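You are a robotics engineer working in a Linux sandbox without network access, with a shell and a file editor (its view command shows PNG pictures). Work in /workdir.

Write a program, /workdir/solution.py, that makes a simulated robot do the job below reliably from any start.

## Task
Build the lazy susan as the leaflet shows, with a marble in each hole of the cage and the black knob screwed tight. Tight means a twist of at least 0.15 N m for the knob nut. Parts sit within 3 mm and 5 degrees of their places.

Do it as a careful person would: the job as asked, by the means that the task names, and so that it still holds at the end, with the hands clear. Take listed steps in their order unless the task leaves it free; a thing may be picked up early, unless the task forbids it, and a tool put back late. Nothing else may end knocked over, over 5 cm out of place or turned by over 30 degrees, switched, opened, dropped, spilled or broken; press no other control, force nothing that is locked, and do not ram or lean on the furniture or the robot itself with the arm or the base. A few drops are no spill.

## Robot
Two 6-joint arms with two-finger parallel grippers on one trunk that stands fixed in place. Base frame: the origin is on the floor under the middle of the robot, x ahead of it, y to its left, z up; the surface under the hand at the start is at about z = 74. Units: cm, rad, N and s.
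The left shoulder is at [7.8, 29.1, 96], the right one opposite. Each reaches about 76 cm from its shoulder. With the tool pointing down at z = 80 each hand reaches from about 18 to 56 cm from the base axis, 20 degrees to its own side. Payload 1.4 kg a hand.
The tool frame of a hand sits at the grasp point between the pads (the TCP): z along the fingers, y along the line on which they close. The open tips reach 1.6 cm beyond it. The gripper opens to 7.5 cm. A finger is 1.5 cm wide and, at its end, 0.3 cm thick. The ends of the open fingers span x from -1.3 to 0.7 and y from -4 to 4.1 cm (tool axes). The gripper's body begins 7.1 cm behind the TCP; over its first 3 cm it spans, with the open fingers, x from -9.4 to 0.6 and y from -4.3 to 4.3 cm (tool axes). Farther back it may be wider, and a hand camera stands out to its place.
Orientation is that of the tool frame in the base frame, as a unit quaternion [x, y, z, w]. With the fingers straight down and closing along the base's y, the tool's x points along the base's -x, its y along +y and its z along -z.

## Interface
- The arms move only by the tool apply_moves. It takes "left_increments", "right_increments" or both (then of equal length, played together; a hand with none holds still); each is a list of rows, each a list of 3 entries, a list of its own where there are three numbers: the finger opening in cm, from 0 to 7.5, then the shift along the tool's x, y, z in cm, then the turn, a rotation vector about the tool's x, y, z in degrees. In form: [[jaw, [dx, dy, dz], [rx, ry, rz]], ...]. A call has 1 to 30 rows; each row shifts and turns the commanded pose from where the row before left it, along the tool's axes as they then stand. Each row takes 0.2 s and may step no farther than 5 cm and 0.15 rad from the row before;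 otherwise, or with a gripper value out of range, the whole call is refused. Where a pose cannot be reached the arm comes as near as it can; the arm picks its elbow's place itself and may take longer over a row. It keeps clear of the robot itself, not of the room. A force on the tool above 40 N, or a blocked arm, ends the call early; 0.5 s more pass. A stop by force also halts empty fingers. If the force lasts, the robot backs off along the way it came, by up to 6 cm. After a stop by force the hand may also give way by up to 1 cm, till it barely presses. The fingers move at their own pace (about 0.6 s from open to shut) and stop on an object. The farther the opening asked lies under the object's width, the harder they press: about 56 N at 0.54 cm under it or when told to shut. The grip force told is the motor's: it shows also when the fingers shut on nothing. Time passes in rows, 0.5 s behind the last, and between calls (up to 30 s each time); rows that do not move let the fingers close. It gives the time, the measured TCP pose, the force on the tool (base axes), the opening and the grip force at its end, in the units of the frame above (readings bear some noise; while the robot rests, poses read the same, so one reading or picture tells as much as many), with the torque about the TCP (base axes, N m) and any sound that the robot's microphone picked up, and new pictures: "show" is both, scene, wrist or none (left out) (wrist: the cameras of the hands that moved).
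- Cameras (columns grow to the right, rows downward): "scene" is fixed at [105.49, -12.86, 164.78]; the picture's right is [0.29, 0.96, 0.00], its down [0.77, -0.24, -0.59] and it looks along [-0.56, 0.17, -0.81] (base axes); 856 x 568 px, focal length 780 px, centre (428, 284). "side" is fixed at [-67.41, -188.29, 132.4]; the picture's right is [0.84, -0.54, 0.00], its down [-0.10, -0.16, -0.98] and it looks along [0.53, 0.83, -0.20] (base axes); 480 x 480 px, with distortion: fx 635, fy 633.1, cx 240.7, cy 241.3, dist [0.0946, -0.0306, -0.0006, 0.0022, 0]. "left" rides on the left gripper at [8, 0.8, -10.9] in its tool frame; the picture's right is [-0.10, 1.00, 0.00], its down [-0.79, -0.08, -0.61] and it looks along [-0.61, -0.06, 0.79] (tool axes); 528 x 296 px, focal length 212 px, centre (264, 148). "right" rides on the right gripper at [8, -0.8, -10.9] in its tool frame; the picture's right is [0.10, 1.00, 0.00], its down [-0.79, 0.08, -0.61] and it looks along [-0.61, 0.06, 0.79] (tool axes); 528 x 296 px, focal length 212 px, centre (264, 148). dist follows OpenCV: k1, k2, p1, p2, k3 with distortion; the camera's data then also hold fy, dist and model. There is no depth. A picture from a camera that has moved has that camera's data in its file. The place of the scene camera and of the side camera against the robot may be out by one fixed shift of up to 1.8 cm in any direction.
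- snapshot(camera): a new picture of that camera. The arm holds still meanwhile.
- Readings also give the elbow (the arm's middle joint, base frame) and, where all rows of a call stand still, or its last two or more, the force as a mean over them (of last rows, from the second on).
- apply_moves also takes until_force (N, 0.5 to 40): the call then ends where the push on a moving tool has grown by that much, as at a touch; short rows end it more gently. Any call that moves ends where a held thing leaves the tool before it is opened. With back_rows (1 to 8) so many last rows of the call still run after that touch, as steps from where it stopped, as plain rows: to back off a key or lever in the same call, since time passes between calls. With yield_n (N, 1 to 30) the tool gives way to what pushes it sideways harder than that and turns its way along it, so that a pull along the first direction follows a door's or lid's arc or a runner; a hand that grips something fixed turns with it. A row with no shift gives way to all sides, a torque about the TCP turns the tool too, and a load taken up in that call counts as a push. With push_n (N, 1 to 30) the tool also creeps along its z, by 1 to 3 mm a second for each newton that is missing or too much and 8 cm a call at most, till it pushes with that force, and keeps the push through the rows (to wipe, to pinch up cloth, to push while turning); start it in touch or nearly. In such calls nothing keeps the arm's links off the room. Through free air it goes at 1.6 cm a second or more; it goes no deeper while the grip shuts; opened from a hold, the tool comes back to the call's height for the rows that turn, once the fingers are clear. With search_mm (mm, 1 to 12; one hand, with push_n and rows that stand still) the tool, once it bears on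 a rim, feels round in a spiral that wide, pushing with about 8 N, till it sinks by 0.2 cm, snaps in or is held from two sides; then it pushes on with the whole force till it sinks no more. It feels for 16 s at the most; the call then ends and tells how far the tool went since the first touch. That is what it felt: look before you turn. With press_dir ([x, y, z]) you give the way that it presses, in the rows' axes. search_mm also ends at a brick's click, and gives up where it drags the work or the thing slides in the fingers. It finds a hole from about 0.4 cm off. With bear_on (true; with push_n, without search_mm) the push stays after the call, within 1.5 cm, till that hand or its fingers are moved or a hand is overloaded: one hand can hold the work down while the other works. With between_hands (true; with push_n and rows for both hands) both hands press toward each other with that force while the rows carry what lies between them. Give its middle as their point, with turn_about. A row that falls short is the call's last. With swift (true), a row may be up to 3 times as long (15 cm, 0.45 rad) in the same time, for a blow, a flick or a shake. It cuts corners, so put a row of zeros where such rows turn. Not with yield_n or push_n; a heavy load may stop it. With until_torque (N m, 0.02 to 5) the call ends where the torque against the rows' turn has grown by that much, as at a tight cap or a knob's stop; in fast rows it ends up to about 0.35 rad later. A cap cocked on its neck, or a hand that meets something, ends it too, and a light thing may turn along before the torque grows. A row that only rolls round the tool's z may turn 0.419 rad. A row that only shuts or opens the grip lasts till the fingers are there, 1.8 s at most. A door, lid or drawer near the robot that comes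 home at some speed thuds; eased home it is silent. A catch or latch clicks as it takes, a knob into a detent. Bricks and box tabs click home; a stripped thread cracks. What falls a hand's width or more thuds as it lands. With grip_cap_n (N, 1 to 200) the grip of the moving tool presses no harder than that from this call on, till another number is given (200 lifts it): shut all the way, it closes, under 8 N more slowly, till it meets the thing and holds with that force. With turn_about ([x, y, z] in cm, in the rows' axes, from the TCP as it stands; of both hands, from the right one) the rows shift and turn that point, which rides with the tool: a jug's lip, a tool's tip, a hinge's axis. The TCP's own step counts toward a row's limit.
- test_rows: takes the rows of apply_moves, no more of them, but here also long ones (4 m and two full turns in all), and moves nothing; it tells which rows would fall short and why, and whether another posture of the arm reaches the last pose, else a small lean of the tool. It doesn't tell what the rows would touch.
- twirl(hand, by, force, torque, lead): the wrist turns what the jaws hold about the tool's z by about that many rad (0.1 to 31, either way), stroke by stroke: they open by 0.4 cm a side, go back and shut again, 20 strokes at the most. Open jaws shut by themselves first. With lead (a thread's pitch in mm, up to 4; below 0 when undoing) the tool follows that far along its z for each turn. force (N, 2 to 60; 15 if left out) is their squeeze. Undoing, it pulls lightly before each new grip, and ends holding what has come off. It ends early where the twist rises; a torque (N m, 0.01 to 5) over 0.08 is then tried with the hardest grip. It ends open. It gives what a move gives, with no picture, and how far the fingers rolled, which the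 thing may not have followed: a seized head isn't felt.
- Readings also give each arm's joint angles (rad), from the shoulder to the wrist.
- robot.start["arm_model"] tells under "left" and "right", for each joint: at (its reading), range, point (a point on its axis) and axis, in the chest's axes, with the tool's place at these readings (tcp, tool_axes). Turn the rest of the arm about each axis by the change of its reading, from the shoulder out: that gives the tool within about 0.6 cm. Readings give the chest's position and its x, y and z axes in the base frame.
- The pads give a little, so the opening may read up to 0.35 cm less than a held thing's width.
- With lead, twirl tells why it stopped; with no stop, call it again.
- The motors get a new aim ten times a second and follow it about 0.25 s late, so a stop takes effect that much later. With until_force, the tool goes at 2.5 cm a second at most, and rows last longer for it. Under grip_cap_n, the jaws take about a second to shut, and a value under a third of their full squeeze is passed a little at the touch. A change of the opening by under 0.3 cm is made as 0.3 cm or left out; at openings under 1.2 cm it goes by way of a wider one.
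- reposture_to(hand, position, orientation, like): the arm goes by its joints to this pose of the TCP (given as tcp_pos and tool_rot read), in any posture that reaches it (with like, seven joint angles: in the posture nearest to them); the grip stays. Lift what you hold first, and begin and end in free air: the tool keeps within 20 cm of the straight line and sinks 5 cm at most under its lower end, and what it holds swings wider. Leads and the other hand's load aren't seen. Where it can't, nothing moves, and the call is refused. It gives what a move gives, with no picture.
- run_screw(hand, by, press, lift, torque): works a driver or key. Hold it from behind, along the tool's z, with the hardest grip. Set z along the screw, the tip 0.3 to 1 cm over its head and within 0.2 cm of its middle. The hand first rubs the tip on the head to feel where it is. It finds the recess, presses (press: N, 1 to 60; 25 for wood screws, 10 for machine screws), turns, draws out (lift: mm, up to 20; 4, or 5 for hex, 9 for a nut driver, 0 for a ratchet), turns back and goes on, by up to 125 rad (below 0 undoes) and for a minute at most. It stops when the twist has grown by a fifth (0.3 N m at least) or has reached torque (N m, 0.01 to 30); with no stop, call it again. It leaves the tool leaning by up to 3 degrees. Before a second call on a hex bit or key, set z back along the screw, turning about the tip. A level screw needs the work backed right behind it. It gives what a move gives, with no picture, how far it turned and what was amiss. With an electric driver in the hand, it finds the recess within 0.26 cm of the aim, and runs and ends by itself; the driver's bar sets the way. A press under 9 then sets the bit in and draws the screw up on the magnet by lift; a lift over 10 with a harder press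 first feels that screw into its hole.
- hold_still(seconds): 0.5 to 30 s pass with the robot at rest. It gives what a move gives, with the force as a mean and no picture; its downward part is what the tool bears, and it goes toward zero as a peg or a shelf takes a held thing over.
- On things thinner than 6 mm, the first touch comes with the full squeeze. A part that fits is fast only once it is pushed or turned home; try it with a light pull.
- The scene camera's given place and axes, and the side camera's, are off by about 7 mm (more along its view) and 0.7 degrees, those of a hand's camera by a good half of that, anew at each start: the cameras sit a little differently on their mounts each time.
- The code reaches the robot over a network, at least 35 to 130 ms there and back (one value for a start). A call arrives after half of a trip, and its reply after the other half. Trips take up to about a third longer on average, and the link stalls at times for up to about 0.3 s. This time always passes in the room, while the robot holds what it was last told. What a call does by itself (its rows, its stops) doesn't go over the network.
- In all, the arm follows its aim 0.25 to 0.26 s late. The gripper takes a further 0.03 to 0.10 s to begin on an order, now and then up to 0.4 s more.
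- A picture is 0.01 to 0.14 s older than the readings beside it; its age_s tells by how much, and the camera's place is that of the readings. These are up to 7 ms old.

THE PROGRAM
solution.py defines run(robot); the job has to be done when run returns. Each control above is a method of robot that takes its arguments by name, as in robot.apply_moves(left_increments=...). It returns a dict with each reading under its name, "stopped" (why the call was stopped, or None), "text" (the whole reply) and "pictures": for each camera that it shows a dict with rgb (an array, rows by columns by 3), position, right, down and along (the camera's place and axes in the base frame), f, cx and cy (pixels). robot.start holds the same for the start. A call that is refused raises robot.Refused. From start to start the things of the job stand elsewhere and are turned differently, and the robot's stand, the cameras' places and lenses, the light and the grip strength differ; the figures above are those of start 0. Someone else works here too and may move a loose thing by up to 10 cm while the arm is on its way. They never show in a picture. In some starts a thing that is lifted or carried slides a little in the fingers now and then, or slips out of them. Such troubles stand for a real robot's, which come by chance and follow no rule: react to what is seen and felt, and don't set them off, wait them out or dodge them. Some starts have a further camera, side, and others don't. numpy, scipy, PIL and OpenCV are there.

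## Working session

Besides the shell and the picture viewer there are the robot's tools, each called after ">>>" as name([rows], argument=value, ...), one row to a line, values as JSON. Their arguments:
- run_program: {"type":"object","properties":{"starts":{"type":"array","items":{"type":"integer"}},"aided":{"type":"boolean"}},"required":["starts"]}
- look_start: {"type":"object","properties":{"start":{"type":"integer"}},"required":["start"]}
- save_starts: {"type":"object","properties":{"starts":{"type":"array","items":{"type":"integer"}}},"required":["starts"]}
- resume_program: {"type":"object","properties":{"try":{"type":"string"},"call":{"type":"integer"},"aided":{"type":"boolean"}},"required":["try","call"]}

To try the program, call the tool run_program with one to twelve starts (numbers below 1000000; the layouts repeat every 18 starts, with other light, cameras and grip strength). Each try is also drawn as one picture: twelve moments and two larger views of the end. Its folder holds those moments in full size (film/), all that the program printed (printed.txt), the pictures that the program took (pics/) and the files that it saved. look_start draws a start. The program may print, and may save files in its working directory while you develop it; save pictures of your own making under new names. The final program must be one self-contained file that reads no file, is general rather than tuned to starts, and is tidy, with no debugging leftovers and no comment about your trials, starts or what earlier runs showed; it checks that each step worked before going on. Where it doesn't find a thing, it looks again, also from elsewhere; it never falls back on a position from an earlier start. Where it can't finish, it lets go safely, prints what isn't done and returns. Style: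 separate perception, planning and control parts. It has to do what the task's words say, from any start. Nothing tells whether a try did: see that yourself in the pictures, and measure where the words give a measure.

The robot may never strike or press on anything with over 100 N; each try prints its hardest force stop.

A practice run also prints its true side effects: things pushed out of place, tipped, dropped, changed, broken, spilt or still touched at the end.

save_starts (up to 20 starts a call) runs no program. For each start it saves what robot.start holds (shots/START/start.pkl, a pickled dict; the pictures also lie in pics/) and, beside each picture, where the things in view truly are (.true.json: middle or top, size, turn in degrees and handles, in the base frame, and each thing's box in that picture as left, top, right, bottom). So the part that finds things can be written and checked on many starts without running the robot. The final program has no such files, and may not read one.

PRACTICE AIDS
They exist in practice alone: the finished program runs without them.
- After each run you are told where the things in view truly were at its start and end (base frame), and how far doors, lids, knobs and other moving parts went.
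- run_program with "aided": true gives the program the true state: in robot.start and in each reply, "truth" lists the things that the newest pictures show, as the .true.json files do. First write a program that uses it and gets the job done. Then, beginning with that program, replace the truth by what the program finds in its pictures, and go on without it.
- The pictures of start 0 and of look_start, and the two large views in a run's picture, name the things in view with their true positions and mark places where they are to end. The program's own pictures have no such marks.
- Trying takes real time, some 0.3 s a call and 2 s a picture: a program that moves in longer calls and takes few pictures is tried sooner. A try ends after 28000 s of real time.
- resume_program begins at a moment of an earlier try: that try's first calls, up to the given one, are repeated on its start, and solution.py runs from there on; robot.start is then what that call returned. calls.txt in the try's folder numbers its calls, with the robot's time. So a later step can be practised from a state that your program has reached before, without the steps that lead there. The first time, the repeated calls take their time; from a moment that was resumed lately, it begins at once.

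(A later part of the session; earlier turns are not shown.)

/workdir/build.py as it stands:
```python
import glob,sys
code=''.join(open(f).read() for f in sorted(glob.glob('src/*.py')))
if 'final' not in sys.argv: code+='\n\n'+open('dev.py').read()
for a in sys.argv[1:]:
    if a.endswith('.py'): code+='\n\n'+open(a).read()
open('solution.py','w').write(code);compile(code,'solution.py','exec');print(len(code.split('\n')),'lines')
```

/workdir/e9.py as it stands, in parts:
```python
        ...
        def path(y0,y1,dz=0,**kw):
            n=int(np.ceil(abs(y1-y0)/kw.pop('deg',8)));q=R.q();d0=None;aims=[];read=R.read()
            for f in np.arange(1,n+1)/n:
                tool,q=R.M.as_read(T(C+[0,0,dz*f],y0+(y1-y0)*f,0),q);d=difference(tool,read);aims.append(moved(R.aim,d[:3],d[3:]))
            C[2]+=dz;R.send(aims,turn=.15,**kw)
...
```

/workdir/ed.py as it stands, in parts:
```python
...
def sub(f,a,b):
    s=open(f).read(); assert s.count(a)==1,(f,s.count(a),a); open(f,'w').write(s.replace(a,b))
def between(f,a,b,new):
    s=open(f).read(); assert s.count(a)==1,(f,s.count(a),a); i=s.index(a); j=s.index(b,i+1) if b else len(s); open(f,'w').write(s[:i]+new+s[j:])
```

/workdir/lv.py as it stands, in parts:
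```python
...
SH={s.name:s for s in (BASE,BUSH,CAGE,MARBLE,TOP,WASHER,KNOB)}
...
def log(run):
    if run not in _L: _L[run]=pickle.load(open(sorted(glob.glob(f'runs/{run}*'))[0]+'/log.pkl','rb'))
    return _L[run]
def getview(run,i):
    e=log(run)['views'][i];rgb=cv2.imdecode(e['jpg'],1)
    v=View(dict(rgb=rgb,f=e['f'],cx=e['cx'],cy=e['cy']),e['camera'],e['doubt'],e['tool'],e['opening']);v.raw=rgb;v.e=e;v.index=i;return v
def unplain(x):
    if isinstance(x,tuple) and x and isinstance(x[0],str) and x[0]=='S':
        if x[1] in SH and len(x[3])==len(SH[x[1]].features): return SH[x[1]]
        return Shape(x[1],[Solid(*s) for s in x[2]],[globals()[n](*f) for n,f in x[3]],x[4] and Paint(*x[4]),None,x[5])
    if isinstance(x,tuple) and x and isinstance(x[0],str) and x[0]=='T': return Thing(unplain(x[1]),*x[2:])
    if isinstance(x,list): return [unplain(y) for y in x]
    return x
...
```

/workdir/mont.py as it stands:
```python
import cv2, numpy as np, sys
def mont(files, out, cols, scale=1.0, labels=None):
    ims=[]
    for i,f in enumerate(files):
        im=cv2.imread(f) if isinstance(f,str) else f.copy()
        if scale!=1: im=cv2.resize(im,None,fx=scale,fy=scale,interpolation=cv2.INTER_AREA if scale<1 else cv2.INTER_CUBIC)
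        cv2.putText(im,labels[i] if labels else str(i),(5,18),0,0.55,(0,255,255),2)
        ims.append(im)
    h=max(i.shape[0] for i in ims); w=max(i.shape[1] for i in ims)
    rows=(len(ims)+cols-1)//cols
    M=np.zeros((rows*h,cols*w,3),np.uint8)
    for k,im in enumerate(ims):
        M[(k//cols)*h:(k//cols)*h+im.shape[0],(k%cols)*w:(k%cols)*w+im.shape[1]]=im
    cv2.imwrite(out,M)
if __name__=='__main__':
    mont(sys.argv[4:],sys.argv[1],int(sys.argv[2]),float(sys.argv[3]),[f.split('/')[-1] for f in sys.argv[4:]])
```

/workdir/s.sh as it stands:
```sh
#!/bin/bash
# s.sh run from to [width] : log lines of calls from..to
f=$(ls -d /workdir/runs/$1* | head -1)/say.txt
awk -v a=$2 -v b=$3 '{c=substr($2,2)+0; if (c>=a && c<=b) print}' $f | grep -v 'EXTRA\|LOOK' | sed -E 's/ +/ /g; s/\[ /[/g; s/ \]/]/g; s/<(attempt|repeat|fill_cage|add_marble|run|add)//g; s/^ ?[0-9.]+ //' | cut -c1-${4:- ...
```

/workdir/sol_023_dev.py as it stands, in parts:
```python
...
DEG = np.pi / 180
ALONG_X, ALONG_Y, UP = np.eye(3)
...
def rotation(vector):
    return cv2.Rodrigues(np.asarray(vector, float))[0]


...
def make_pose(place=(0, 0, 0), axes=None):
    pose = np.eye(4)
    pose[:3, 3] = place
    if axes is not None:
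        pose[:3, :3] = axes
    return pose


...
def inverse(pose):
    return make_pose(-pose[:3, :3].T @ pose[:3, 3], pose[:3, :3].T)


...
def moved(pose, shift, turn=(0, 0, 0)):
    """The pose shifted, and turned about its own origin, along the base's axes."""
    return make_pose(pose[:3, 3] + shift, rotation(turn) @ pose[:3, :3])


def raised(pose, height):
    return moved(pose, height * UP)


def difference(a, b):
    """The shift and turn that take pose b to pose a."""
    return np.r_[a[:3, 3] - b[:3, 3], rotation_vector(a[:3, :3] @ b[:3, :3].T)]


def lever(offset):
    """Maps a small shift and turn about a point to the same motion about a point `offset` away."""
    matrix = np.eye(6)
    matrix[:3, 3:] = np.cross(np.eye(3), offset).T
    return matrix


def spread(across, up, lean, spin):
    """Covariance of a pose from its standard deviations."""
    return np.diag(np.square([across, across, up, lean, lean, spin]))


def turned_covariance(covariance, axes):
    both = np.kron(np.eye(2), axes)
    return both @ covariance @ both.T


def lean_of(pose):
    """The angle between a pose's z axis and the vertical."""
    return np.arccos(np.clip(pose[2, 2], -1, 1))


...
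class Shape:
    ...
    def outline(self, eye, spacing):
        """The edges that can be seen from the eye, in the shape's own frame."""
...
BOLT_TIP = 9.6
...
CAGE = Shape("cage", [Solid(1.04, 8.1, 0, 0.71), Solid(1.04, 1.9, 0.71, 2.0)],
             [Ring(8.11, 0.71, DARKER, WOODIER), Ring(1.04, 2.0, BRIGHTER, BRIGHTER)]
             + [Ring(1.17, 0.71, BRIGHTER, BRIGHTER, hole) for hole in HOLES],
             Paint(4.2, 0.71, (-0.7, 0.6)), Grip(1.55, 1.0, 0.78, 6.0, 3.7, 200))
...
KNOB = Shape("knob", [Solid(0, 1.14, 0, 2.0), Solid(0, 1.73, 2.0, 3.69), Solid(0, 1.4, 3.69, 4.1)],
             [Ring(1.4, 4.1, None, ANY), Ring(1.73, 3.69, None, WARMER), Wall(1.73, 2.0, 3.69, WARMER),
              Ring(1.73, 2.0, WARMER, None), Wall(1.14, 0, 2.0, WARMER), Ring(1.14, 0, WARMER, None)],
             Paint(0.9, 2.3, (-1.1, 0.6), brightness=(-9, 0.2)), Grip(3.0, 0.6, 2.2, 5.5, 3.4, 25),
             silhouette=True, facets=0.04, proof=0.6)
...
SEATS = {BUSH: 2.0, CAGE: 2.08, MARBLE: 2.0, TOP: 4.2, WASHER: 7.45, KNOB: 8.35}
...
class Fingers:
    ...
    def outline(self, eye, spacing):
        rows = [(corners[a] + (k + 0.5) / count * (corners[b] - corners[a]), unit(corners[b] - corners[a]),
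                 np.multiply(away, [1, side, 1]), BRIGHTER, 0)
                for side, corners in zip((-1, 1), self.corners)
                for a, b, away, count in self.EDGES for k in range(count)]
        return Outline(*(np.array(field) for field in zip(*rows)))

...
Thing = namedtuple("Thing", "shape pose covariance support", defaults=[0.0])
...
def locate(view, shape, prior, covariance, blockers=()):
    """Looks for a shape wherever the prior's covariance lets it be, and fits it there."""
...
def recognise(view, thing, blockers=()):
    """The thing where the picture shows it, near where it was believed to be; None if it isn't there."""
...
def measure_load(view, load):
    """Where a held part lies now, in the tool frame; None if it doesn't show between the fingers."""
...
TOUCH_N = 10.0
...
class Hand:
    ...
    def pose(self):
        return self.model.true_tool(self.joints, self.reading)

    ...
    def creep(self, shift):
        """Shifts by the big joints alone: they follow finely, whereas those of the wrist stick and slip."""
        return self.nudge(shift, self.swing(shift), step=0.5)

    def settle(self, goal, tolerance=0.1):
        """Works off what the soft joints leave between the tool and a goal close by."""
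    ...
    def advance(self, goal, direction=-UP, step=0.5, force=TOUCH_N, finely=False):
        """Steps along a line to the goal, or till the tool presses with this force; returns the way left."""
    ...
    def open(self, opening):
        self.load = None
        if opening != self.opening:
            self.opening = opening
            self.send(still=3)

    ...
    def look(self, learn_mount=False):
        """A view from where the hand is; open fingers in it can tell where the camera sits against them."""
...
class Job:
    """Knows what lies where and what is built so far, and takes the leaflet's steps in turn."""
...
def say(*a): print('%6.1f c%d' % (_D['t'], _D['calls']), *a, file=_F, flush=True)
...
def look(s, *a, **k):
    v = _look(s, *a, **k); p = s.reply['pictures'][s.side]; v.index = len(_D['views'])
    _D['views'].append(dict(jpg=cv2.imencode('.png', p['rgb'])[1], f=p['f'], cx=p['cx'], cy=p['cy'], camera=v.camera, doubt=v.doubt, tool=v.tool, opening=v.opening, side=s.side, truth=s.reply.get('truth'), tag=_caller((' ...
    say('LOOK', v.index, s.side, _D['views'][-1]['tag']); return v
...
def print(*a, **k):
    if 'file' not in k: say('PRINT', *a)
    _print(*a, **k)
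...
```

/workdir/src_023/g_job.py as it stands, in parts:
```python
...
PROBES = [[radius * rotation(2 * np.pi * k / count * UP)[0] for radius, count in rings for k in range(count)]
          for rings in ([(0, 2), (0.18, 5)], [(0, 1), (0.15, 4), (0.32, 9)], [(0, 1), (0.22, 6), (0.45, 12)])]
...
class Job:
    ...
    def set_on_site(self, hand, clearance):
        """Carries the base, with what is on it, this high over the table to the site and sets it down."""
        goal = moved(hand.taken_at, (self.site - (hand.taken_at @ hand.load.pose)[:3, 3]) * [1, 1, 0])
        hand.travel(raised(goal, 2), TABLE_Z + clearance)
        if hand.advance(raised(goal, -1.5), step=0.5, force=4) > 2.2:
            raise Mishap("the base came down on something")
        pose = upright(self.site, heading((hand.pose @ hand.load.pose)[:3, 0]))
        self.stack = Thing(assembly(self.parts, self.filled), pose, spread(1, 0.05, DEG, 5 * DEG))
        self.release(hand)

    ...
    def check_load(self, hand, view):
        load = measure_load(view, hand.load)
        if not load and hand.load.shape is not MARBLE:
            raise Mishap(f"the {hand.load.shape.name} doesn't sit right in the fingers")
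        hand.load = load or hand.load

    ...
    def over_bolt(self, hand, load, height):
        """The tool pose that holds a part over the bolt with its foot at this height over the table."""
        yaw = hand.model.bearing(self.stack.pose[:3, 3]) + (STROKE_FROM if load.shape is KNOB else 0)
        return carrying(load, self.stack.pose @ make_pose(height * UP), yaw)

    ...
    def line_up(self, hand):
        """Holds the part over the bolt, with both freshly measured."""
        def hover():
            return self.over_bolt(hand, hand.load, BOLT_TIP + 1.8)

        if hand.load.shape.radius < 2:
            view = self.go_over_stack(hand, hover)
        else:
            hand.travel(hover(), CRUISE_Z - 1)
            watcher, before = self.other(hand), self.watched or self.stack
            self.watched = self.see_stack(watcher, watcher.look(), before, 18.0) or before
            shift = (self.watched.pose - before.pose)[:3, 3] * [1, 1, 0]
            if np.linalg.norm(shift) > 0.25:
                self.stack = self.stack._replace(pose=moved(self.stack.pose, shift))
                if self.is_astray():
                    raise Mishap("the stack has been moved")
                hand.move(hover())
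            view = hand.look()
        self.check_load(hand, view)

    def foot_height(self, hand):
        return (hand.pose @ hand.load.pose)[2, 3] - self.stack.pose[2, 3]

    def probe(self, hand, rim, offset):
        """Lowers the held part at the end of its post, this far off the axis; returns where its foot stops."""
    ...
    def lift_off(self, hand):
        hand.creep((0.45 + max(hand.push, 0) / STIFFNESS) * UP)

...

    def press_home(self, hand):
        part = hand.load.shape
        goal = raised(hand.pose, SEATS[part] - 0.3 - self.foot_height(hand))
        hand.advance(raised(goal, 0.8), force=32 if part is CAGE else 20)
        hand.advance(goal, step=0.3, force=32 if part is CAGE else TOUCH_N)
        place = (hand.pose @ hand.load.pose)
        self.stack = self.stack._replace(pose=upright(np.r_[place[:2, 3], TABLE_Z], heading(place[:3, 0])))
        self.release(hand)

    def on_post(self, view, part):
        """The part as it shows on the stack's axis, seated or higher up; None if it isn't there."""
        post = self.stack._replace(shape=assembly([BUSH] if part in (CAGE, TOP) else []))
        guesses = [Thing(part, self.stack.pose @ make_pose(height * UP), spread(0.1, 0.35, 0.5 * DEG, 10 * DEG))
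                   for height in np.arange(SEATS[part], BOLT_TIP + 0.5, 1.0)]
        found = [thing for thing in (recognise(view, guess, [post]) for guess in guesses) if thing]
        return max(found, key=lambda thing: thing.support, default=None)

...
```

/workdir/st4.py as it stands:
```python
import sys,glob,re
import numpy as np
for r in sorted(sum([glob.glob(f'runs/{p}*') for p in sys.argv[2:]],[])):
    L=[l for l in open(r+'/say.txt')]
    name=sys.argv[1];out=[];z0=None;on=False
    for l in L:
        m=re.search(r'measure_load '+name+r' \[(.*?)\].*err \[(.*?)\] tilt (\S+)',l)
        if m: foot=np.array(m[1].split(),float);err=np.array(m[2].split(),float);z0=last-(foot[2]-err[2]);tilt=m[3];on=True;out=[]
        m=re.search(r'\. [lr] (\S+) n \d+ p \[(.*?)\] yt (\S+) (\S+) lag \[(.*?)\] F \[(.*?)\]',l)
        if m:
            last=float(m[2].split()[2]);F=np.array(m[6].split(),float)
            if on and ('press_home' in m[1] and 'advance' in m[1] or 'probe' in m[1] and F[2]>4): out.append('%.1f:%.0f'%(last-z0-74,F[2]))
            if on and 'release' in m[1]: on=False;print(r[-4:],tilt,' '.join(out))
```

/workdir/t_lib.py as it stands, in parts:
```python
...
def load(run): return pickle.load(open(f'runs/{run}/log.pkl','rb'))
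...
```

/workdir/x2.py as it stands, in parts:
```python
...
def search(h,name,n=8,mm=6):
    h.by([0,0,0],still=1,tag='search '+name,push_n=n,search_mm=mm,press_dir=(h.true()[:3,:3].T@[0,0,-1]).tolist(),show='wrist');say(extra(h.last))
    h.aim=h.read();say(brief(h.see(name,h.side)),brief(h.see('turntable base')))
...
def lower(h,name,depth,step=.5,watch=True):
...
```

View /workdir/v/lv.png

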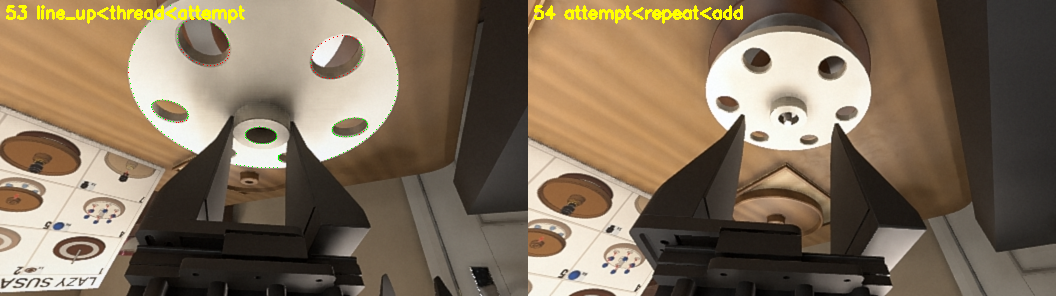

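```bash
cd /workdir; cat > st5.py <<'E'
import sys,glob,re
import numpy as np
o=[]
for r in sorted(sum([glob.glob(f'runs/{p}*') for p in sys.argv[1:]],[])):
    z0=None;seq=[]
    for l in open(r+'/say.txt'):
        m=re.search(r'\. [lr] (\S+) n \d+ p \[(.*?)\] yt (\S+) (\S+) lag \[(.*?)\] F \[(.*?)\]',l)
        if not m: continue
        z=float(m[2].split()[2]);F=float(m[6].split()[2])
        if m[1].startswith('shut') and not seq: z0=z;t=m[4]
        if m[1].startswith('advance<set_on_site') or m[1].startswith('advance<move_base'): seq.append((z-z0,F))
        elif seq: break
    if seq: o.append('%s t%s %.2f/%.0f'%(r[-4:],t,*seq[-1]))
print(' | '.join(o))
E
python st5.py 021 023 024; n=$(grep -n EXTRA runs/024_start1016/say.txt | head -1 | cut -d: -f1); tail -n +$n runs/024_start1016/say.txt | grep -v 'EXTRA\|LOOK' | sed 's/stops so far.*//; s/  */ /g' | sed -n '6,38p' | cut -c8-150; cat rf.py | head -30
```

```text
rt10 t7 -0.03/7 | rt11 t28 -0.21/8 | art4 t32 0.28/9 | art5 t11 0.10/14 | art6 t27 -0.15/17 | art7 t33 -0.02/14 | art8 t20 -0.20/13 | art9 t15 -0.09/10 | rt11 t28 -0.25/9 | rt12 t23 -0.37/14 | rt13 t16 -0.07/6 | rt14 t19 -0.10/16 | rt15 t11 -0.24/10 | rt16 t28 -0.34/10 | rt17 t11 -0.11/12 | rt18 t33 -0.22/13 | 1009 t11 -0.08/14 | 1010 t24 -0.02/4 | 1011 t23 -0.13/12 | 1012 t32 0.84/8 | 1013 t11 -0.21/13 | 1014 t15 -0.19/11 | 1015 t32 -0.12/8 | 1016 t20 -0.31/14 | 1017 t28 0.57/7 | 1018 t7 -0.01/6
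c213 . r look<look<attempt n 1 p [28.39 -2.71 89.95] yt 51 8 lag [-0.01 -0.07 -0.56] F [-3.4 -5.2 -1.9] Tz -0.07 w 5.99 
c213 FIT 54 recognise cage NONE
c213 FIT 54 recognise cage [30.22 0.14 79.36] sup 0.96 sd [0.01 0.01 0.02] err [ 0.27 0.5 -0.04] tilt 5/4.6 0.1s
c213 FIT 54 recognise cage [30.22 0.14 79.37] sup 0.96 sd [0.01 0.01 0.02] err [ 0.27 0.5 -0.04] tilt 5/4.6 0.1s
c213 FIT 54 recognise cage [30.22 0.14 79.37] sup 0.96 sd [0.01 0.01 0.02] err [ 0.27 0.5 -0.03] tilt 5/4.6 0.1s
c213 FIT 54 recognise cage [30.22 0.14 79.37] sup 0.96 sd [0.01 0.01 0.02] err [ 0.27 0.5 -0.03] tilt 5/4.6 0.1s
c213 FIT 54 recognise cage [30.21 0.13 79.38] sup 0.96 sd [0.01 0.01 0.02] err [ 0.26 0.5 -0.03] tilt 5/4.6 0.1s
c213 FIT 54 recognise cage NONE
c213 FIT 54 recognise cage NONE
c213 FIT 54 recognise cage NONE
c214 . r move<grasp<attempt n 5 p [30.2 0.1 85.26] yt 52 0 lag [-0.07 -0.16 -0.51] F [-3.2 -5.5 -0.7] Tz 0.05 w 5.99 
c215 . r look<look<grasp n 1 p [30.18 0.09 85.25] yt 52 0 lag [-0.09 -0.17 -0.52] F [-3.2 -5.3 0.1] Tz 0.01 w 5.99 
c215 FIT 55 recognise cage [30.02 0.15 79.35] sup 0.95 sd [0. 0. 0.01] err [ 0.06 0.51 -0.05] tilt 5/4.1 0.1s
c216 . r creep<settle<grasp n 3 p [29.99 0.03 84.89] yt 52 1 lag [-0.11 -0.25 -0.4 ] F [-0.3 -1. 2. ] Tz 0.02 w 5.99 
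c217 . r advance<grasp<attempt n 4 p [29.89 -0.02 84.09] yt 52 1 lag [-0.22 -0.33 -0.41] F [ 0.9 -1.1 2.6] Tz 0.01 w 5.99 
c218 . r advance<grasp<attempt n 4 p [29.96 -0.04 83.26] yt 52 1 lag [-0.21 -0.42 -0.44] F [ 0.6 -0.9 2.7] Tz 0.01 w 5.99 
c219 . r advance<grasp<attempt n 4 p [29.94 0.05 82.43] yt 52 1 lag [-0.25 -0.41 -0.47] F [ 0.7 -1.1 1.8] Tz 0.03 w 5.99 
c220 . r advance<grasp<attempt n 3 p [30.02 0.08 81.94] yt 52 1 lag [-0.21 -0.41 -0.4 ] F [-1.8 -2.3 1.7] Tz 0.01 w 5.99 
c221 . r shut<grasp<attempt n 3 p [29.98 0.08 81.88] yt 52 1 lag [-0.25 -0.41 -0.46] F [3.8 5.3 5.2] Tz 0.02 w 3.71 
c222 . r advance<press_home<attempt n 3 p [29.96 0.06 81.76] yt 52 1 lag [-0.27 -0.43 -0.08] F [ 3.7 4.7 12.8] Tz -0.05 w 3.71 
c223 . r advance<press_home<attempt n 3 p [29.94 0.01 81.58] yt 52 1 lag [-0.3 -0.49 0.24] F [ 2.4 2.1 17.2] Tz -0.03 w 3.71 
c224 . r advance<press_home<attempt n 3 p [29.97 0.01 81.17] yt 52 1 lag [-0.29 -0.52 0.33] F [ 1.6 0.1 17.2] Tz -0.02 w 3.71 
c225 . r advance<press_home<attempt n 3 p [29.96 -0.01 80.61] yt 52 1 lag [-0.31 -0.57 0.27] F [-0.2 0.5 16.6] Tz 0.01 w 3.71 
c226 . r advance<press_home<attempt n 3 p [29.93 0.05 80.18] yt 52 1 lag [-0.35 -0.57 0.34] F [ 0.5 1.5 17.1] Tz -0.02 w 3.71 
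c227 . r advance<press_home<attempt n 3 p [29.92 0.04 79.66] yt 52 1 lag [-0.39 -0.59 0.31] F [ 0.1 0.4 18.1] Tz -0.04 w 3.71 
c228 . r advance<press_home<attempt n 3 p [29.95 0.03 79.18] yt 52 1 lag [-0.41 -0.63 0.33] F [ 0.2 -1.1 17.8] Tz 0.0 w 3.71 
c229 . r advance<press_home<attempt n 2 p [29.95 0.02 79.08] yt 52 1 lag [-0.43 -0.67 0.33] F [-0.6 -0.8 17.7] Tz -0.02 w 3.71 
c230 . r advance<press_home<attempt n 2 p [29.93 0.03 78.84] yt 52 2 lag [-0.47 -0.71 0.39] F [-0.4 -0.3 18.2] Tz 0.02 w 3.69 
c231 . r advance<press_home<attempt n 2 p [29.93 0.03 78.53] yt 52 2 lag [-0.52 -0.74 0.38] F [-0.8 -2.1 17.8] Tz 0.02 w 3.68 
c232 . r advance<press_home<attempt n 2 p [29.91 0.01 78.29] yt 52 2 lag [-0.58 -0.8 0.39] F [-0.8 -2.1 19. ] Tz 0.05 w 3.67 
c233 . r ease<release<press_home n 2 p [29.92 0.04 78.36] yt 52 2 lag [-0.57 -0.77 0.03] F [-0.7 -2. 13.4] Tz 0.03 w 3.67 
c234 . r ease<release<press_home n 2 p [29.94 0.07 78.43] yt 52 2 lag [-0.55 -0.75 -0.19] F [-2.8 -4.1 7.5] Tz 0.02 w 3.67 
c235 . r ease<release<press_home n 2 p [29.93 0.07 78.47] yt 52 2 lag [-0.56 -0.74 -0.29] F [1.2 0.7 5.8] Tz 0.05 w 3.67 
"""re-run logged fits of one shape with the current code: rf.py runs shape"""
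from lv import *
import os
def refit(run,name,tags=None):
    L=log(run);out=[]
    for j,n,a,k,r in L['fits']:
        if n=='scan' or a[0][1][1]!=name or (tags and L['views'][j]['tag'].split('<')[0] not in tags): continue
        a=unplain(a);k={q:unplain(x) for q,x in k.items() if x is not None};v=getview(run,j);a[0]=a[0]._replace(shape=SH.get(name,a[0].shape))
        if n=='find_again': n='recognise';a=a[:1]+a[2:3];k={}
        r2=globals()[n](v,*a,**k);f=lambda r:r and (r._replace(pose=v.tool@r.pose) if n=='measure_load' else r)
        out.append((j,n,v,f(unplain(r)),f(r2)))
    return out
def dz(v,t):
    if not t: return np.nan
    nm={s.name:k for k,s in NAMES.items()}[t.shape.name];ts=[x for x in v.e['truth'] if x['name']==nm]
    if not ts: return np.nan
    c=apply(t.pose,[0,0,t.shape.height/2]);x=min(ts,key=lambda x:np.linalg.norm(c-x['centre']));return c[2]-x['centre'][2]
if __name__=='__main__':
    for d in sorted(glob.glob(f'runs/{sys.argv[1]}*')):
        run=os.path.basename(d)
        print(run,' | '.join('%d%s %.2f,%.2f>%.2f,%.2f'%(j,n[0],dz(v,a),a.support if a else 0,dz(v,b),b.support if b else 0) for j,n,v,a,b in refit(run,sys.argv[2],sys.argv[3:]) if a or b))
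```

```bash
cd /workdir; ./s.sh 024_start1016 201 212 135 | sed 's/stops so far.*//'; grep -h -m1 'EXTRA.*limit' runs/024_start1016/say.txt | cut -c100-420; python - <<'E'
from lv import *
for run in ('024_start1010','024_start1016'):
  L=log(run)
  for j in (53,54):
    print(run,j,[(t['name'][:9],t['centre'],t['tilt']) for t in L['views'][j]['truth'] if t['name'] in('bush','marble cage','turntable base')])
E
```

```text
c201 . r advance<probe<thread n 2 p [29.96 0.08 83.2] yt 52 23 lag [-0.33 -0.3 0.03] F [-1.2 -3. 4.6] Tz 0.06 w 3.69 
c202 . r advance<probe<thread n 2 p [29.98 0.09 83.2] yt 52 23 lag [-0.31 -0.29 0.12] F [-1.8 -2.1 4.7] Tz 0.03 w 3.69 
c203 . r advance<probe<thread n 2 p [29.99 0.04 83.18] yt 52 23 lag [-0.28 -0.32 0.18] F [1.7 1.2 9.6] Tz 0.03 w 3.69 
c204 . r advance<press_home n 3 p [30.02 -0.01 83.03] yt 52 23 lag [-0.26 -0.37 0.53] F [-2.7 -1.6 20.2] Tz 0.0 w 3.69 
c205 . r advance<press_home n 3 p [30.05 -0.01 82.78] yt 52 23 lag [-0.21 -0.4 0.78] F [-3.8 -3.8 27.2] Tz -0.02 w 3.69 
c206 . r advance<press_home n 3 p [29.96 -0.02 82.45] yt 52 23 lag [-0.26 -0.44 0.95] F [-5.6 -6.2 31.7] Tz 0.02 w 3.69 
c207 . r advance<press_home n 3 p [30.08 0.14 82.91] yt 52 23 lag [-0.15 -0.33 1.92] F [-3.8 -4. 16.5] Tz -0.01 w 3.69 
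c208 . r ease<release<press_home n 2 p [30.12 0.16 82.99] yt 52 23 lag [0.04 0.02 -0.29] F [-3.6 -5.5 7.] Tz -0.03 w 3.69 
c209 . r ease<release<press_home n 2 p [30.14 0.17 83.03] yt 52 23 lag [0.06 0.03 -0.38] F [-3.1 -5.1 1.8] Tz -0.02 w 3.69 
c210 . r open<release<press_home n 3 p [30. 0.12 82.96] yt 52 23 lag [-0.08 -0.02 -0.46] F [-2.6 -3.5 0.8] Tz -0.05 w 5.99 
c211 . r move<release<press_home n 4 p [29.95 0.01 85.14] yt 52 22 lag [-0.13 -0.12 -0.79] F [0.2 -0.7 -3.5] Tz 0.0 w 5.99 
c212 . r travel n 5 p [28.4 -2.69 89.94] yt 51 8 lag [-0. -0.05 -0.56] F [-4.9 -4.7 -0.9] Tz -0.03 w 5.99 
n the tool passed its limit at 40 N (the readings are from after the stop); the commanded pose is now the measured one
024_start1010 53 [('turntable', [31.0, -0.4, 78.8], 0), ('bush', [31.0, -0.4, 78.7], 0), ('marble ca', [30.8, -0.5, 86.6], 1)]
024_start1010 54 [('turntable', [31.0, -0.4, 78.8], 0), ('bush', [31.0, -0.4, 78.7], 0), ('marble ca', [31.0, -0.3, 81.5], 12)]
024_start1016 53 [('turntable', [30.1, -0.3, 78.8], 0), ('bush', [30.1, -0.4, 78.7], 0), ('marble ca', [29.9, -0.3, 86.7], 1)]
024_start1016 54 [('turntable', [30.1, -0.3, 78.8], 0), ('bush', [30.1, -0.3, 78.7], 0), ('marble ca', [30.0, -0.3, 80.4], 5)]
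```

```bash
cd /workdir && for r in 1012 1017; do grep 'FIT.*base' runs/024_start$r/say.txt | grep -v scan | head -13 | sed 's/  */ /g; s/sd \[[^]]*\]//' | awk '{$1="";print}' | cut -c1-100 | sed -n '1p;9,13p'; grep ERRORS runs/024_start$r/say.txt | head -1 | sed 's/  */ /g' | cut -c1-260; done; python st3.py 024 | cut -c5-13,48-200
```

```text
 c12 FIT 4 find_again base [56.93 -5.75 73.07] sup 0.97 err [-0.27 -0.79 -0.94] tilt 0/3.6 0.4s
 c35 FIT 15 find_again base [59.34 -4.97 74.1 ] sup 0.97 err [ 1.83 -0.08 0.1 ] tilt 0/0.2 0.0s
 c37 FIT 16 recognise base [59.31 -5.05 74.19] sup 0.96 err [ 1.8 -0.16 0.19] tilt 0/0.2 0.0s
 c73 FIT 20 find_again base [59.46 -5.11 74.12] sup 0.98 err [ 1.85 -0.11 0.12] tilt 0/0.2 0.0s
 c75 FIT 21 recognise base [59.44 -5.09 74.19] sup 0.96 err [ 1.83 -0.11 0.19] tilt 0/0.3 0.0s
 c114 FIT 25 find_again base [59.55 -5.2 74.15] sup 0.98 err [ 1.73 -0.11 0.15] tilt 0/0.2 0.0s
 367.6 c225 ERRORS right [-0. 1.01 -0.17 -3.49 0.57 0.5 -0. -0.05 0.19 0.68] [-0. 0.04 -0.07] [ 0.25 0.07 -0.08] [-0. 0. 0.07] [ 0.11 -0.92 -0. ] [0. 0. 0.] [ 0.03 0.12 -0.21]
 c14 FIT 4 find_again base [57.9 -5.44 74. ] sup 0.97 err [ 0.47 0.45 -0. ] tilt 0/2.7 0.4s
 c37 FIT 15 find_again base [57.14 -4.58 74.11] sup 1.00 err [-0.17 1.11 0.11] tilt 0/0.2 0.0s
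 c39 FIT 16 recognise base [57.09 -4.63 74.19] sup 0.98 err [-0.22 1.07 0.19] tilt 0/0.1 0.0s
 c59 FIT 17 find_again base [30.02 -1.57 74. ] sup 0.90 err [-0.25 0.95 -0. ] tilt 0/0.4 0.1s
 c61 FIT 18 find_again base [30. -1.68 73.92] sup 0.98 err [-0.31 0.83 -0.08] tilt 0/0.1 0.0s
 c63 FIT 19 find_again base [30.13 -1.51 74.05] sup 0.89 err [-0.17 0.99 0.05] tilt 0/0.0 0.0s
1450.3 c932 ERRORS right [-0.01 0.11 0.42 -0.58 -2. 5.18 0.04 0.03 0.53 0.65] [-0.03 0.05 -0.04] [ 0.15 0.17 -0.05] [-0. 0. -0.11] [ 0.11 -0.98 -0. ] [0. 0. 0.] [0.08 0.13 0.05]
start1009[w1.9 miss0 n7 F3] [w3.6 miss1 n22 F10] [w4.2 miss0 n15 F0] [w3.0 miss0 n7 F2] [w3.5 miss1 n28 F15]
start1010[w1.9 miss0 n7 F3] [w3.7 miss0 n8 F10]
start1011[w1.9 miss0 n8 F4] [w3.7 miss0 n7 F2] [w4.3 miss4 n64 F12] [w3.1 miss0 n11 F2] [w3.4 miss1 n28 F11]
start1012
start1013[w1.9 miss0 n9 F4] [w3.6 miss0 n10 F1] [w4.3 miss0 n6 F0] [w3.0 miss0 n6 F4] [w3.4 miss1 n22 F12]
start1014[w1.9 miss0 n11 F3] [w3.7 miss0 n9 F2] [w4.3 miss1 n20 F12] [w3.0 miss0 n7 F3] [w3.4 miss1 n27 F11]
start1015[w1.9 miss0 n8 F2] [w3.6 miss1 n19 F14] [w4.3 miss0 n5 F0] [w3.1 miss0 n15 F4] [w3.5 miss4 n47 F11]
start1016[w1.9 miss0 n7 F6] [w3.7 miss0 n17 F10] [w4.4 miss0 n6 F0] [w3.1 miss0 n13 F3] [w3.4 miss1 n23 F10]
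start1017[w1.9 miss0 n14 F4] [w3.7 miss0 n10 F2] [w4.2 miss0 n15 F0] [w3.0 miss0 n8 F2] [w3.5 miss8 n133 F14] [w3.5 miss8 n99 F13]
start1018[w1.9 miss0 n6 F2] [w3.7 miss1 n23 F11] [w4.3 miss0 n7 F0] [w3.0 miss0 n6 F1] [w3.5 miss1 n19 F11]
```

```bash
cd /workdir && ./s.sh 024_start1012 44 44 130; ./s.sh 024_start1012 51 60 130 | grep -v PRINT| cut -c1-110; grep -n 'measure_load knob' runs/024_start1017/say.txt | cut -c1-200
```

```text
c44 . r move<fetch<move_base n 6 p [58.8 -5.41 81.23] yt 25 30 lag [-0.84 -0.2 -1.27] F [-0.7 -0.4 -8.4] Tz 0.03 w 0.74 
c51 . r travel<put_back<let_go n 18 p [59.41 -4.74 82.2] yt 23 32 lag [-0.87 -0.39 -0.33] F [0.9 0.6 -1.4] Tz 
c52 . r advance<put_back<let_go n 3 p [59.25 -4.96 81.48] yt 23 32 lag [-1.01 -0.4 -0.55] F [3. 3.2 -3.2] Tz -
c53 . r advance<put_back<let_go n 3 p [59.28 -5.04 81.2] yt 23 32 lag [-1.05 -0.41 -0.33] F [1.1 1.8 -2.3] Tz 
c54 . r advance<put_back<let_go n 3 p [59.34 -5.09 80.66] yt 23 32 lag [-1.04 -0.42 -0.37] F [0. 1.3 -3.3] Tz 
c55 . r advance<put_back<let_go n 3 p [59.41 -5.05 80.32] yt 23 32 lag [-0.98 -0.38 -0.21] F [-0.1 0. -1.3] Tz
c56 . r advance<put_back<let_go n 3 p [59.46 -5.07 80.15] yt 23 32 lag [-0.9 -0.39 0.11] F [3.7 2.6 5.4] Tz -0
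c57 . r advance<put_back<let_go n 2 p [59.45 -5.08 80.08] yt 23 32 lag [-0.83 -0.38 0.38] F [3. 1.2 8.3] Tz -0
c58 . r advance<put_back<let_go n 2 p [59.44 -5.05 80.] yt 23 33 lag [-0.76 -0.34 0.57] F [0.7 1.8 11.4] Tz -0
c59 . r ease<release<put_back n 2 p [59.46 -5.02 80.04] yt 23 33 lag [-0.74 -0.31 0.37] F [-9. -4.3 7.8] Tz -0
c60 . r ease<release<put_back n 2 p [59.46 -5.08 80.1] yt 23 33 lag [-0.74 -0.37 0.28] F [-4. -1.7 6.8] Tz -0.
772: 803.1 c498 FIT 93 measure_load knob [30.49 -1.61 86.6 ] sup 0.83 sd [0.03 0.05 0.08] err [-0.44  0.55  0.75] tilt 1/1.4 moved [ 0.2  -0.03 -0.49] [ 0.07 -0.25 -0.01] 0.0s
915: 950.0 c638 FIT 94 measure_load knob [30.02 -1.45 85.16] sup 1.00 sd [0.03 0.05 0.09] err [-0.4   0.74  0.21] tilt 3/3.3 moved [-0.36 -0.01  0.45] [ 0.17 -3.33  0.  ] 0.0s
```

```bash
cd /workdir && python lv.py 024_start1017 z400 3 92 93 94; grep 'FIT 9[1-4] ' runs/024_start1017/say.txt | sed 's/  */ /g' | cut -c8-150; grep -h 'measure_load knob' runs/02[34]*/say.txt | sed 's/.*sup \([0-9.]*\).*moved \(\[[^]]*\]\).*/\1 \2/; s/  */ /g' | tr '\n' '|'
```

```text
c486 FIT 91 find_again knob [ 44.65 -46.19 74.35] sup 0.96 sd [0.06 0.03 0.18] err [0.05 1.01 0.4 ] tilt 0/0.0 0.0s
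c489 FIT 92 recognise knob [ 44.79 -46.21 74.11] sup 0.93 sd [0.06 0.02 0.1 ] err [0.19 0.99 0.16] tilt 0/0.1 0.0s
c498 FIT 93 find_again stack [30.11 -1.55 74.01] sup 0.81 sd [0. 0.01 0.02] err [-0.32 0.92 0.01] tilt 0/0.5 0.0s
c498 FIT 93 measure_load knob [30.49 -1.61 86.6 ] sup 0.83 sd [0.03 0.05 0.08] err [-0.44 0.55 0.75] tilt 1/1.4 moved [ 0.2 -0.03 -0.49] [ 0.07
c638 FIT 94 find_again stack [30.14 -0.83 74.02] sup 0.81 sd [0. 0.01 0.02] err [-0.18 1.04 0.02] tilt 0/0.5 0.0s
c638 FIT 94 measure_load knob [30.02 -1.45 85.16] sup 1.00 sd [0.03 0.05 0.09] err [-0.4 0.74 0.21] tilt 3/3.3 moved [-0.36 -0.01 0.45] [ 0.17 
1.00 [ 0.02 -0.01 0.06]|1.00 [-0.09 -0. -0.04]|1.00 [-0.05 0.01 0.01]|0.90 [-0.08 0.02 -0.1 ]|1.00 [ 0.01 -0.01 -0.05]|0.98 [-0.01 0.02 0.03]|1.00 [ 0.04 -0.02 0.01]|0.87 [-0.27 0.02 -0.08]|1.00 [0.02 0.01 0.02]|0.98 [-0.04 -0. 0.02]|0.87 [-0. 0.03 0.04]|0.91 [-0.06 0.02 0.02]|0.81 [ 0.13 -0.03 -0.65]|1.00 [-0.06 0.01 0.03]|0.83 [ 0.2 -0.03 -0.49]|1.00 [-0.36 -0.01 0.45]|0.85 [-0.01 0. 0. ]|
```

View /workdir/v/lv.png

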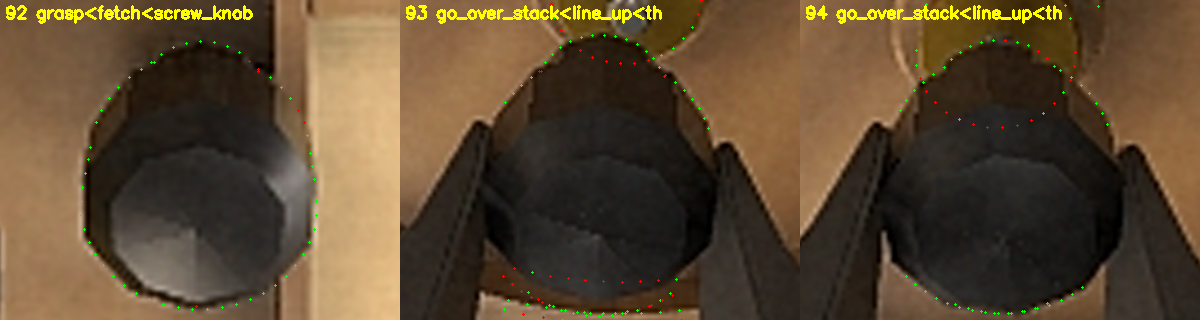

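```bash
cd /workdir && cat > t7.py <<'E'
from lv import *
import os
def fits3(view,load):
    outward = lever(load.pose[:3, 3] - [0, 0, 0.8]);ahead,pivot=.3,2.5;out=[]
    for slack in (0.3, 1, 3):
        in_grip = np.diag(np.square([ahead * slack, 0.05, 0.3 * slack, 0.7 * DEG, pivot * slack * DEG, 0.7 * DEG]))
        covariance = turned_covariance(outward @ in_grip @ outward.T, view.tool[:3, :3])
        f=locate(view, load.shape, view.tool @ load.pose, covariance);d=difference(inverse(view.tool)@f.pose,load.pose)
        out.append('%.2f(%.2f %.2f)'%(f.support,d[0],d[2]))
    return ' '.join(out)
for d in sorted(glob.glob('runs/02[34]*')):
    run=os.path.basename(d);L=log(run)
    for j,n,a,k,r in L['fits']:
        if n=='measure_load' and a[0][1][1]==sys.argv[1]:
            a=unplain(a);v=getview(run,j);l=a[0]._replace(shape=SH[sys.argv[1]]);print(run[-4:],j,'h %.1f'%((v.tool@l.pose)[2,3]-74),fits3(v,l))
E
python t7.py knob
```

```text
rt11 93 h 11.7 1.00(0.02 0.06) 0.81(0.39 -0.78) 1.00(0.01 0.05)
rt12 95 h 11.8 1.00(-0.09 -0.04) 0.81(0.27 -0.90) 0.84(0.31 -1.01)
rt13 93 h 12.0 1.00(-0.05 0.01) 0.79(0.38 -0.94) 0.84(0.44 -1.07)
rt14 93 h 11.5 0.90(-0.08 -0.10) 0.79(0.01 -0.33) 0.79(0.03 -0.37)
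rt15 94 h 11.3 1.00(0.01 -0.05) 1.00(0.03 -0.12) 0.98(0.04 -0.15)
rt16 93 h 11.9 0.98(-0.01 0.03) 0.96(-0.02 0.01) 0.97(-0.01 -0.02)
rt17 94 h 11.7 1.00(0.04 0.01) 1.00(0.04 -0.02) 0.83(0.63 -1.35)
rt18 93 h 11.8 0.87(-0.27 -0.08) 0.93(-0.32 -0.07) 0.93(-0.33 -0.08)
1009 94 h 11.7 1.00(0.02 0.02) 1.00(0.01 0.02) 1.00(0.01 0.01)
1011 93 h 11.8 0.98(-0.04 0.02) 0.81(0.38 -0.97) 0.82(0.43 -1.08)
1013 96 h 11.5 0.87(-0.00 0.04) 0.87(-0.04 0.04) 0.63(0.86 -1.00)
1014 93 h 11.7 0.91(-0.06 0.02) 0.80(0.40 -1.04) 0.86(0.46 -1.18)
1015 93 h 11.8 0.63(-0.05 -0.34) 0.81(0.13 -0.65) 0.82(0.16 -0.73)
1016 95 h 11.2 1.00(-0.06 0.03) 1.00(-0.09 0.06) 1.00(-0.10 0.06)
1017 93 h 12.1 0.70(0.05 -0.21) 0.83(0.20 -0.49) 0.80(0.23 -0.58)
1017 94 h 11.6 0.89(-0.13 0.27) 1.00(-0.36 0.45) 1.00(-0.41 0.47)
1018 96 h 11.8 0.85(-0.01 0.00) 0.86(-0.01 -0.02) 0.91(-0.01 -0.05)
```

```bash
cd /workdir && cat > t8.py <<'E'
from lv import *
run='024_start1010';L=log(run);v=getview(run,54)
fs=[unplain(a) for j,n,a,k,r in L['fits'] if j==54]
for sig in (0.5,3,6):
    o=[]
    for a in fs:
        g=a[0]._replace(shape=CAGE,covariance=spread(0.1,0.35,sig*DEG,10*DEG));r=recognise(v,g,a[1])
        o.append('%.1f:%s'%(g.pose[2,3]-74,'%.2f z%.1f t%.0f'%(r.support,r.pose[2,3]-74,lean_of(r.pose)/DEG) if r else '-'))
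    print(sig,o)
a=fs[4]
for az in range(0,360,60):
    P=moved(a[0].pose,0,8*DEG*rotation(az*DEG*UP)[0]);g=Thing(CAGE,P,spread(0.1,0.35,4*DEG,10*DEG));r=recognise(v,g,a[1]);print(az,'%.2f z%.1f t%.0f'%(r.support,r.pose[2,3]-74,lean_of(r.pose)/DEG) if r else '-',end=' | ')
E
python t8.py
```

```text
0.5 ['2.1:-', '3.1:-', '4.1:-', '5.1:-', '6.1:-', '7.1:-', '8.1:-', '9.1:-', '10.1:-']
3 ['2.1:-', '3.1:-', '4.1:-', '5.1:1.00 z6.6 t12', '6.1:-', '7.1:-', '8.1:-', '9.1:-', '10.1:-']
6 ['2.1:-', '3.1:-', '4.1:-', '5.1:1.00 z6.6 t12', '6.1:-', '7.1:-', '8.1:-', '9.1:-', '10.1:-']
0 - | 60 - | 120 - | 180 1.00 z6.6 t12 | 240 1.00 z6.6 t12 | 300 1.00 z6.6 t12 | 
```

```bash
cd /workdir && python - <<'E'
from ed import *
sub(G,"step=0.5, force=4) > 2.2:","step=0.5, force=4) > 3:")
sub(G,"""            view = hand.look()
        self.check_load(hand, view)
""","""            view = hand.look()
        if hand.load.shape is KNOB:
            # From higher up, the top's dark rim lies right behind the knob's outline.
            hand.settle(self.over_bolt(hand, hand.load, BOLT_TIP + 0.8), 0.2)
            view = hand.look()
        self.check_load(hand, view)
""")
between(G,"    def press_home(self, hand):","        place = (hand.pose @ hand.load.pose)","""    def press_home(self, hand):
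        \"\"\"Slides the part down its post and lets go; where it catches, it is lifted, set straight and shifted.\"\"\"
        part = hand.load.shape
        for offset, firmest in zip(PROBES[0][1:], range(24, 36, 2)):
            goal = raised(hand.pose, SEATS[part] - 0.3 - self.foot_height(hand))
            if hand.advance(raised(goal, 0.8), force=firmest if part is CAGE else 20) < 0.3:
                hand.advance(goal, step=0.3, force=30 if part is CAGE else TOUCH_N)
                break
            self.lift_off(hand)
            self.check_load(hand, hand.look())
            hand.settle(moved(self.over_bolt(hand, hand.load, self.foot_height(hand)), 0.6 * offset), 0.07)
""")
sub(G,"""        guesses = [Thing(part, self.stack.pose @ make_pose(height * UP), spread(0.1, 0.35, 0.5 * DEG, 10 * DEG))
""","""        doubt = spread(0.1, 0.35, (3 if part.radius > 2 else 0.5) * DEG, 10 * DEG)
        guesses = [Thing(part, self.stack.pose @ make_pose(height * UP), doubt)
""")
E
grep -n 'def press_home' -A18 src/g_job.py; grep -n lean_of src/*.py; cat ed.py
```

```text
422:    def press_home(self, hand):
423-        """Slides the part down its post and lets go; where it catches, it is lifted, set straight and shifted."""
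424-        part = hand.load.shape
425-        for offset, firmest in zip(PROBES[0][1:], range(24, 36, 2)):
426-            goal = raised(hand.pose, SEATS[part] - 0.3 - self.foot_height(hand))
427-            if hand.advance(raised(goal, 0.8), force=firmest if part is CAGE else 20) < 0.3:
428-                hand.advance(goal, step=0.3, force=30 if part is CAGE else TOUCH_N)
429-                break
430-            self.lift_off(hand)
431-            self.check_load(hand, hand.look())
432-            hand.settle(moved(self.over_bolt(hand, hand.load, self.foot_height(hand)), 0.6 * offset), 0.07)
433-        place = (hand.pose @ hand.load.pose)
434-        self.stack = self.stack._replace(pose=upright(np.r_[place[:2, 3], TABLE_Z], heading(place[:3, 0])))
435-        self.release(hand)
436-
437-    def on_post(self, view, part):
438-        """The part as it shows on the stack's axis, seated or higher up; None if it isn't there."""
439-        post = self.stack._replace(shape=assembly([BUSH] if part in (CAGE, TOP) else []))
440-        doubt = spread(0.1, 0.35, (3 if part.radius > 2 else 0.5) * DEG, 10 * DEG)
src/a_geometry.py:82:def lean_of(pose):
src/a_geometry.py:89:    return moved(pose, 0, unit(np.cross(pose[:3, 2], UP)) * lean_of(pose))
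A,B,C,D,E,F,G=['src/'+n for n in ('a_geometry.py','b_parts.py','c_arm.py','d_perception.py','e_planning.py','f_control.py','g_job.py')]
def sub(f,a,b):
    s=open(f).read(); assert s.count(a)==1,(f,s.count(a),a); open(f,'w').write(s.replace(a,b))
def between(f,a,b,new):
    s=open(f).read(); assert s.count(a)==1,(f,s.count(a),a); i=s.index(a); j=s.index(b,i+1) if b else len(s); open(f,'w').write(s[:i]+new+s[j:])
```

```bash
cd /workdir && python - <<'E'
from ed import *
sub(G,"force=30 if part is CAGE else TOUCH_N)","force=firmest + 4 if part is CAGE else TOUCH_N)")
sub(G,"""            self.check_load(hand, hand.look())
            hand.settle(moved""","""            hand.load = measure_load(hand.look(), hand.load) or hand.load
            hand.settle(moved""")
E
cat > x_catch.py <<'E'
_thread=Job.thread
def _th(s,hand):
    _thread(s,hand)
    if hand.load.shape is not CAGE: return
    for k in range(8):
        s.lift_off(hand)
        hand.settle(s.over_bolt(hand,hand.load,7.5-0.5),0.1)
        hand.creep(0.25*rotation(k*2.4*UP)[0])
        for _ in range(9):
            if hand.push>11: break
            hand.creep(-0.2*UP)
        h=s.foot_height(hand); say('PROVOKE',k,'%.2f'%h,hand.push)
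        if h>6.42: return
Job.thread=_th
E
python build.py x_catch.py && HOOKS=1 python mock.py 3 2>&1 | tail -2; rm -f say.txt log.pkl
```

```text
1776 lines
The lazy susan is built.
t 1074 calls 774 on: ['bu', 'ca', 'ma', 'ma', 'ma', 'ma', 'ma', 'ma', 'to', 'wa', 'kn'] base [30.01  1.55 74.  ] turn 2330
```

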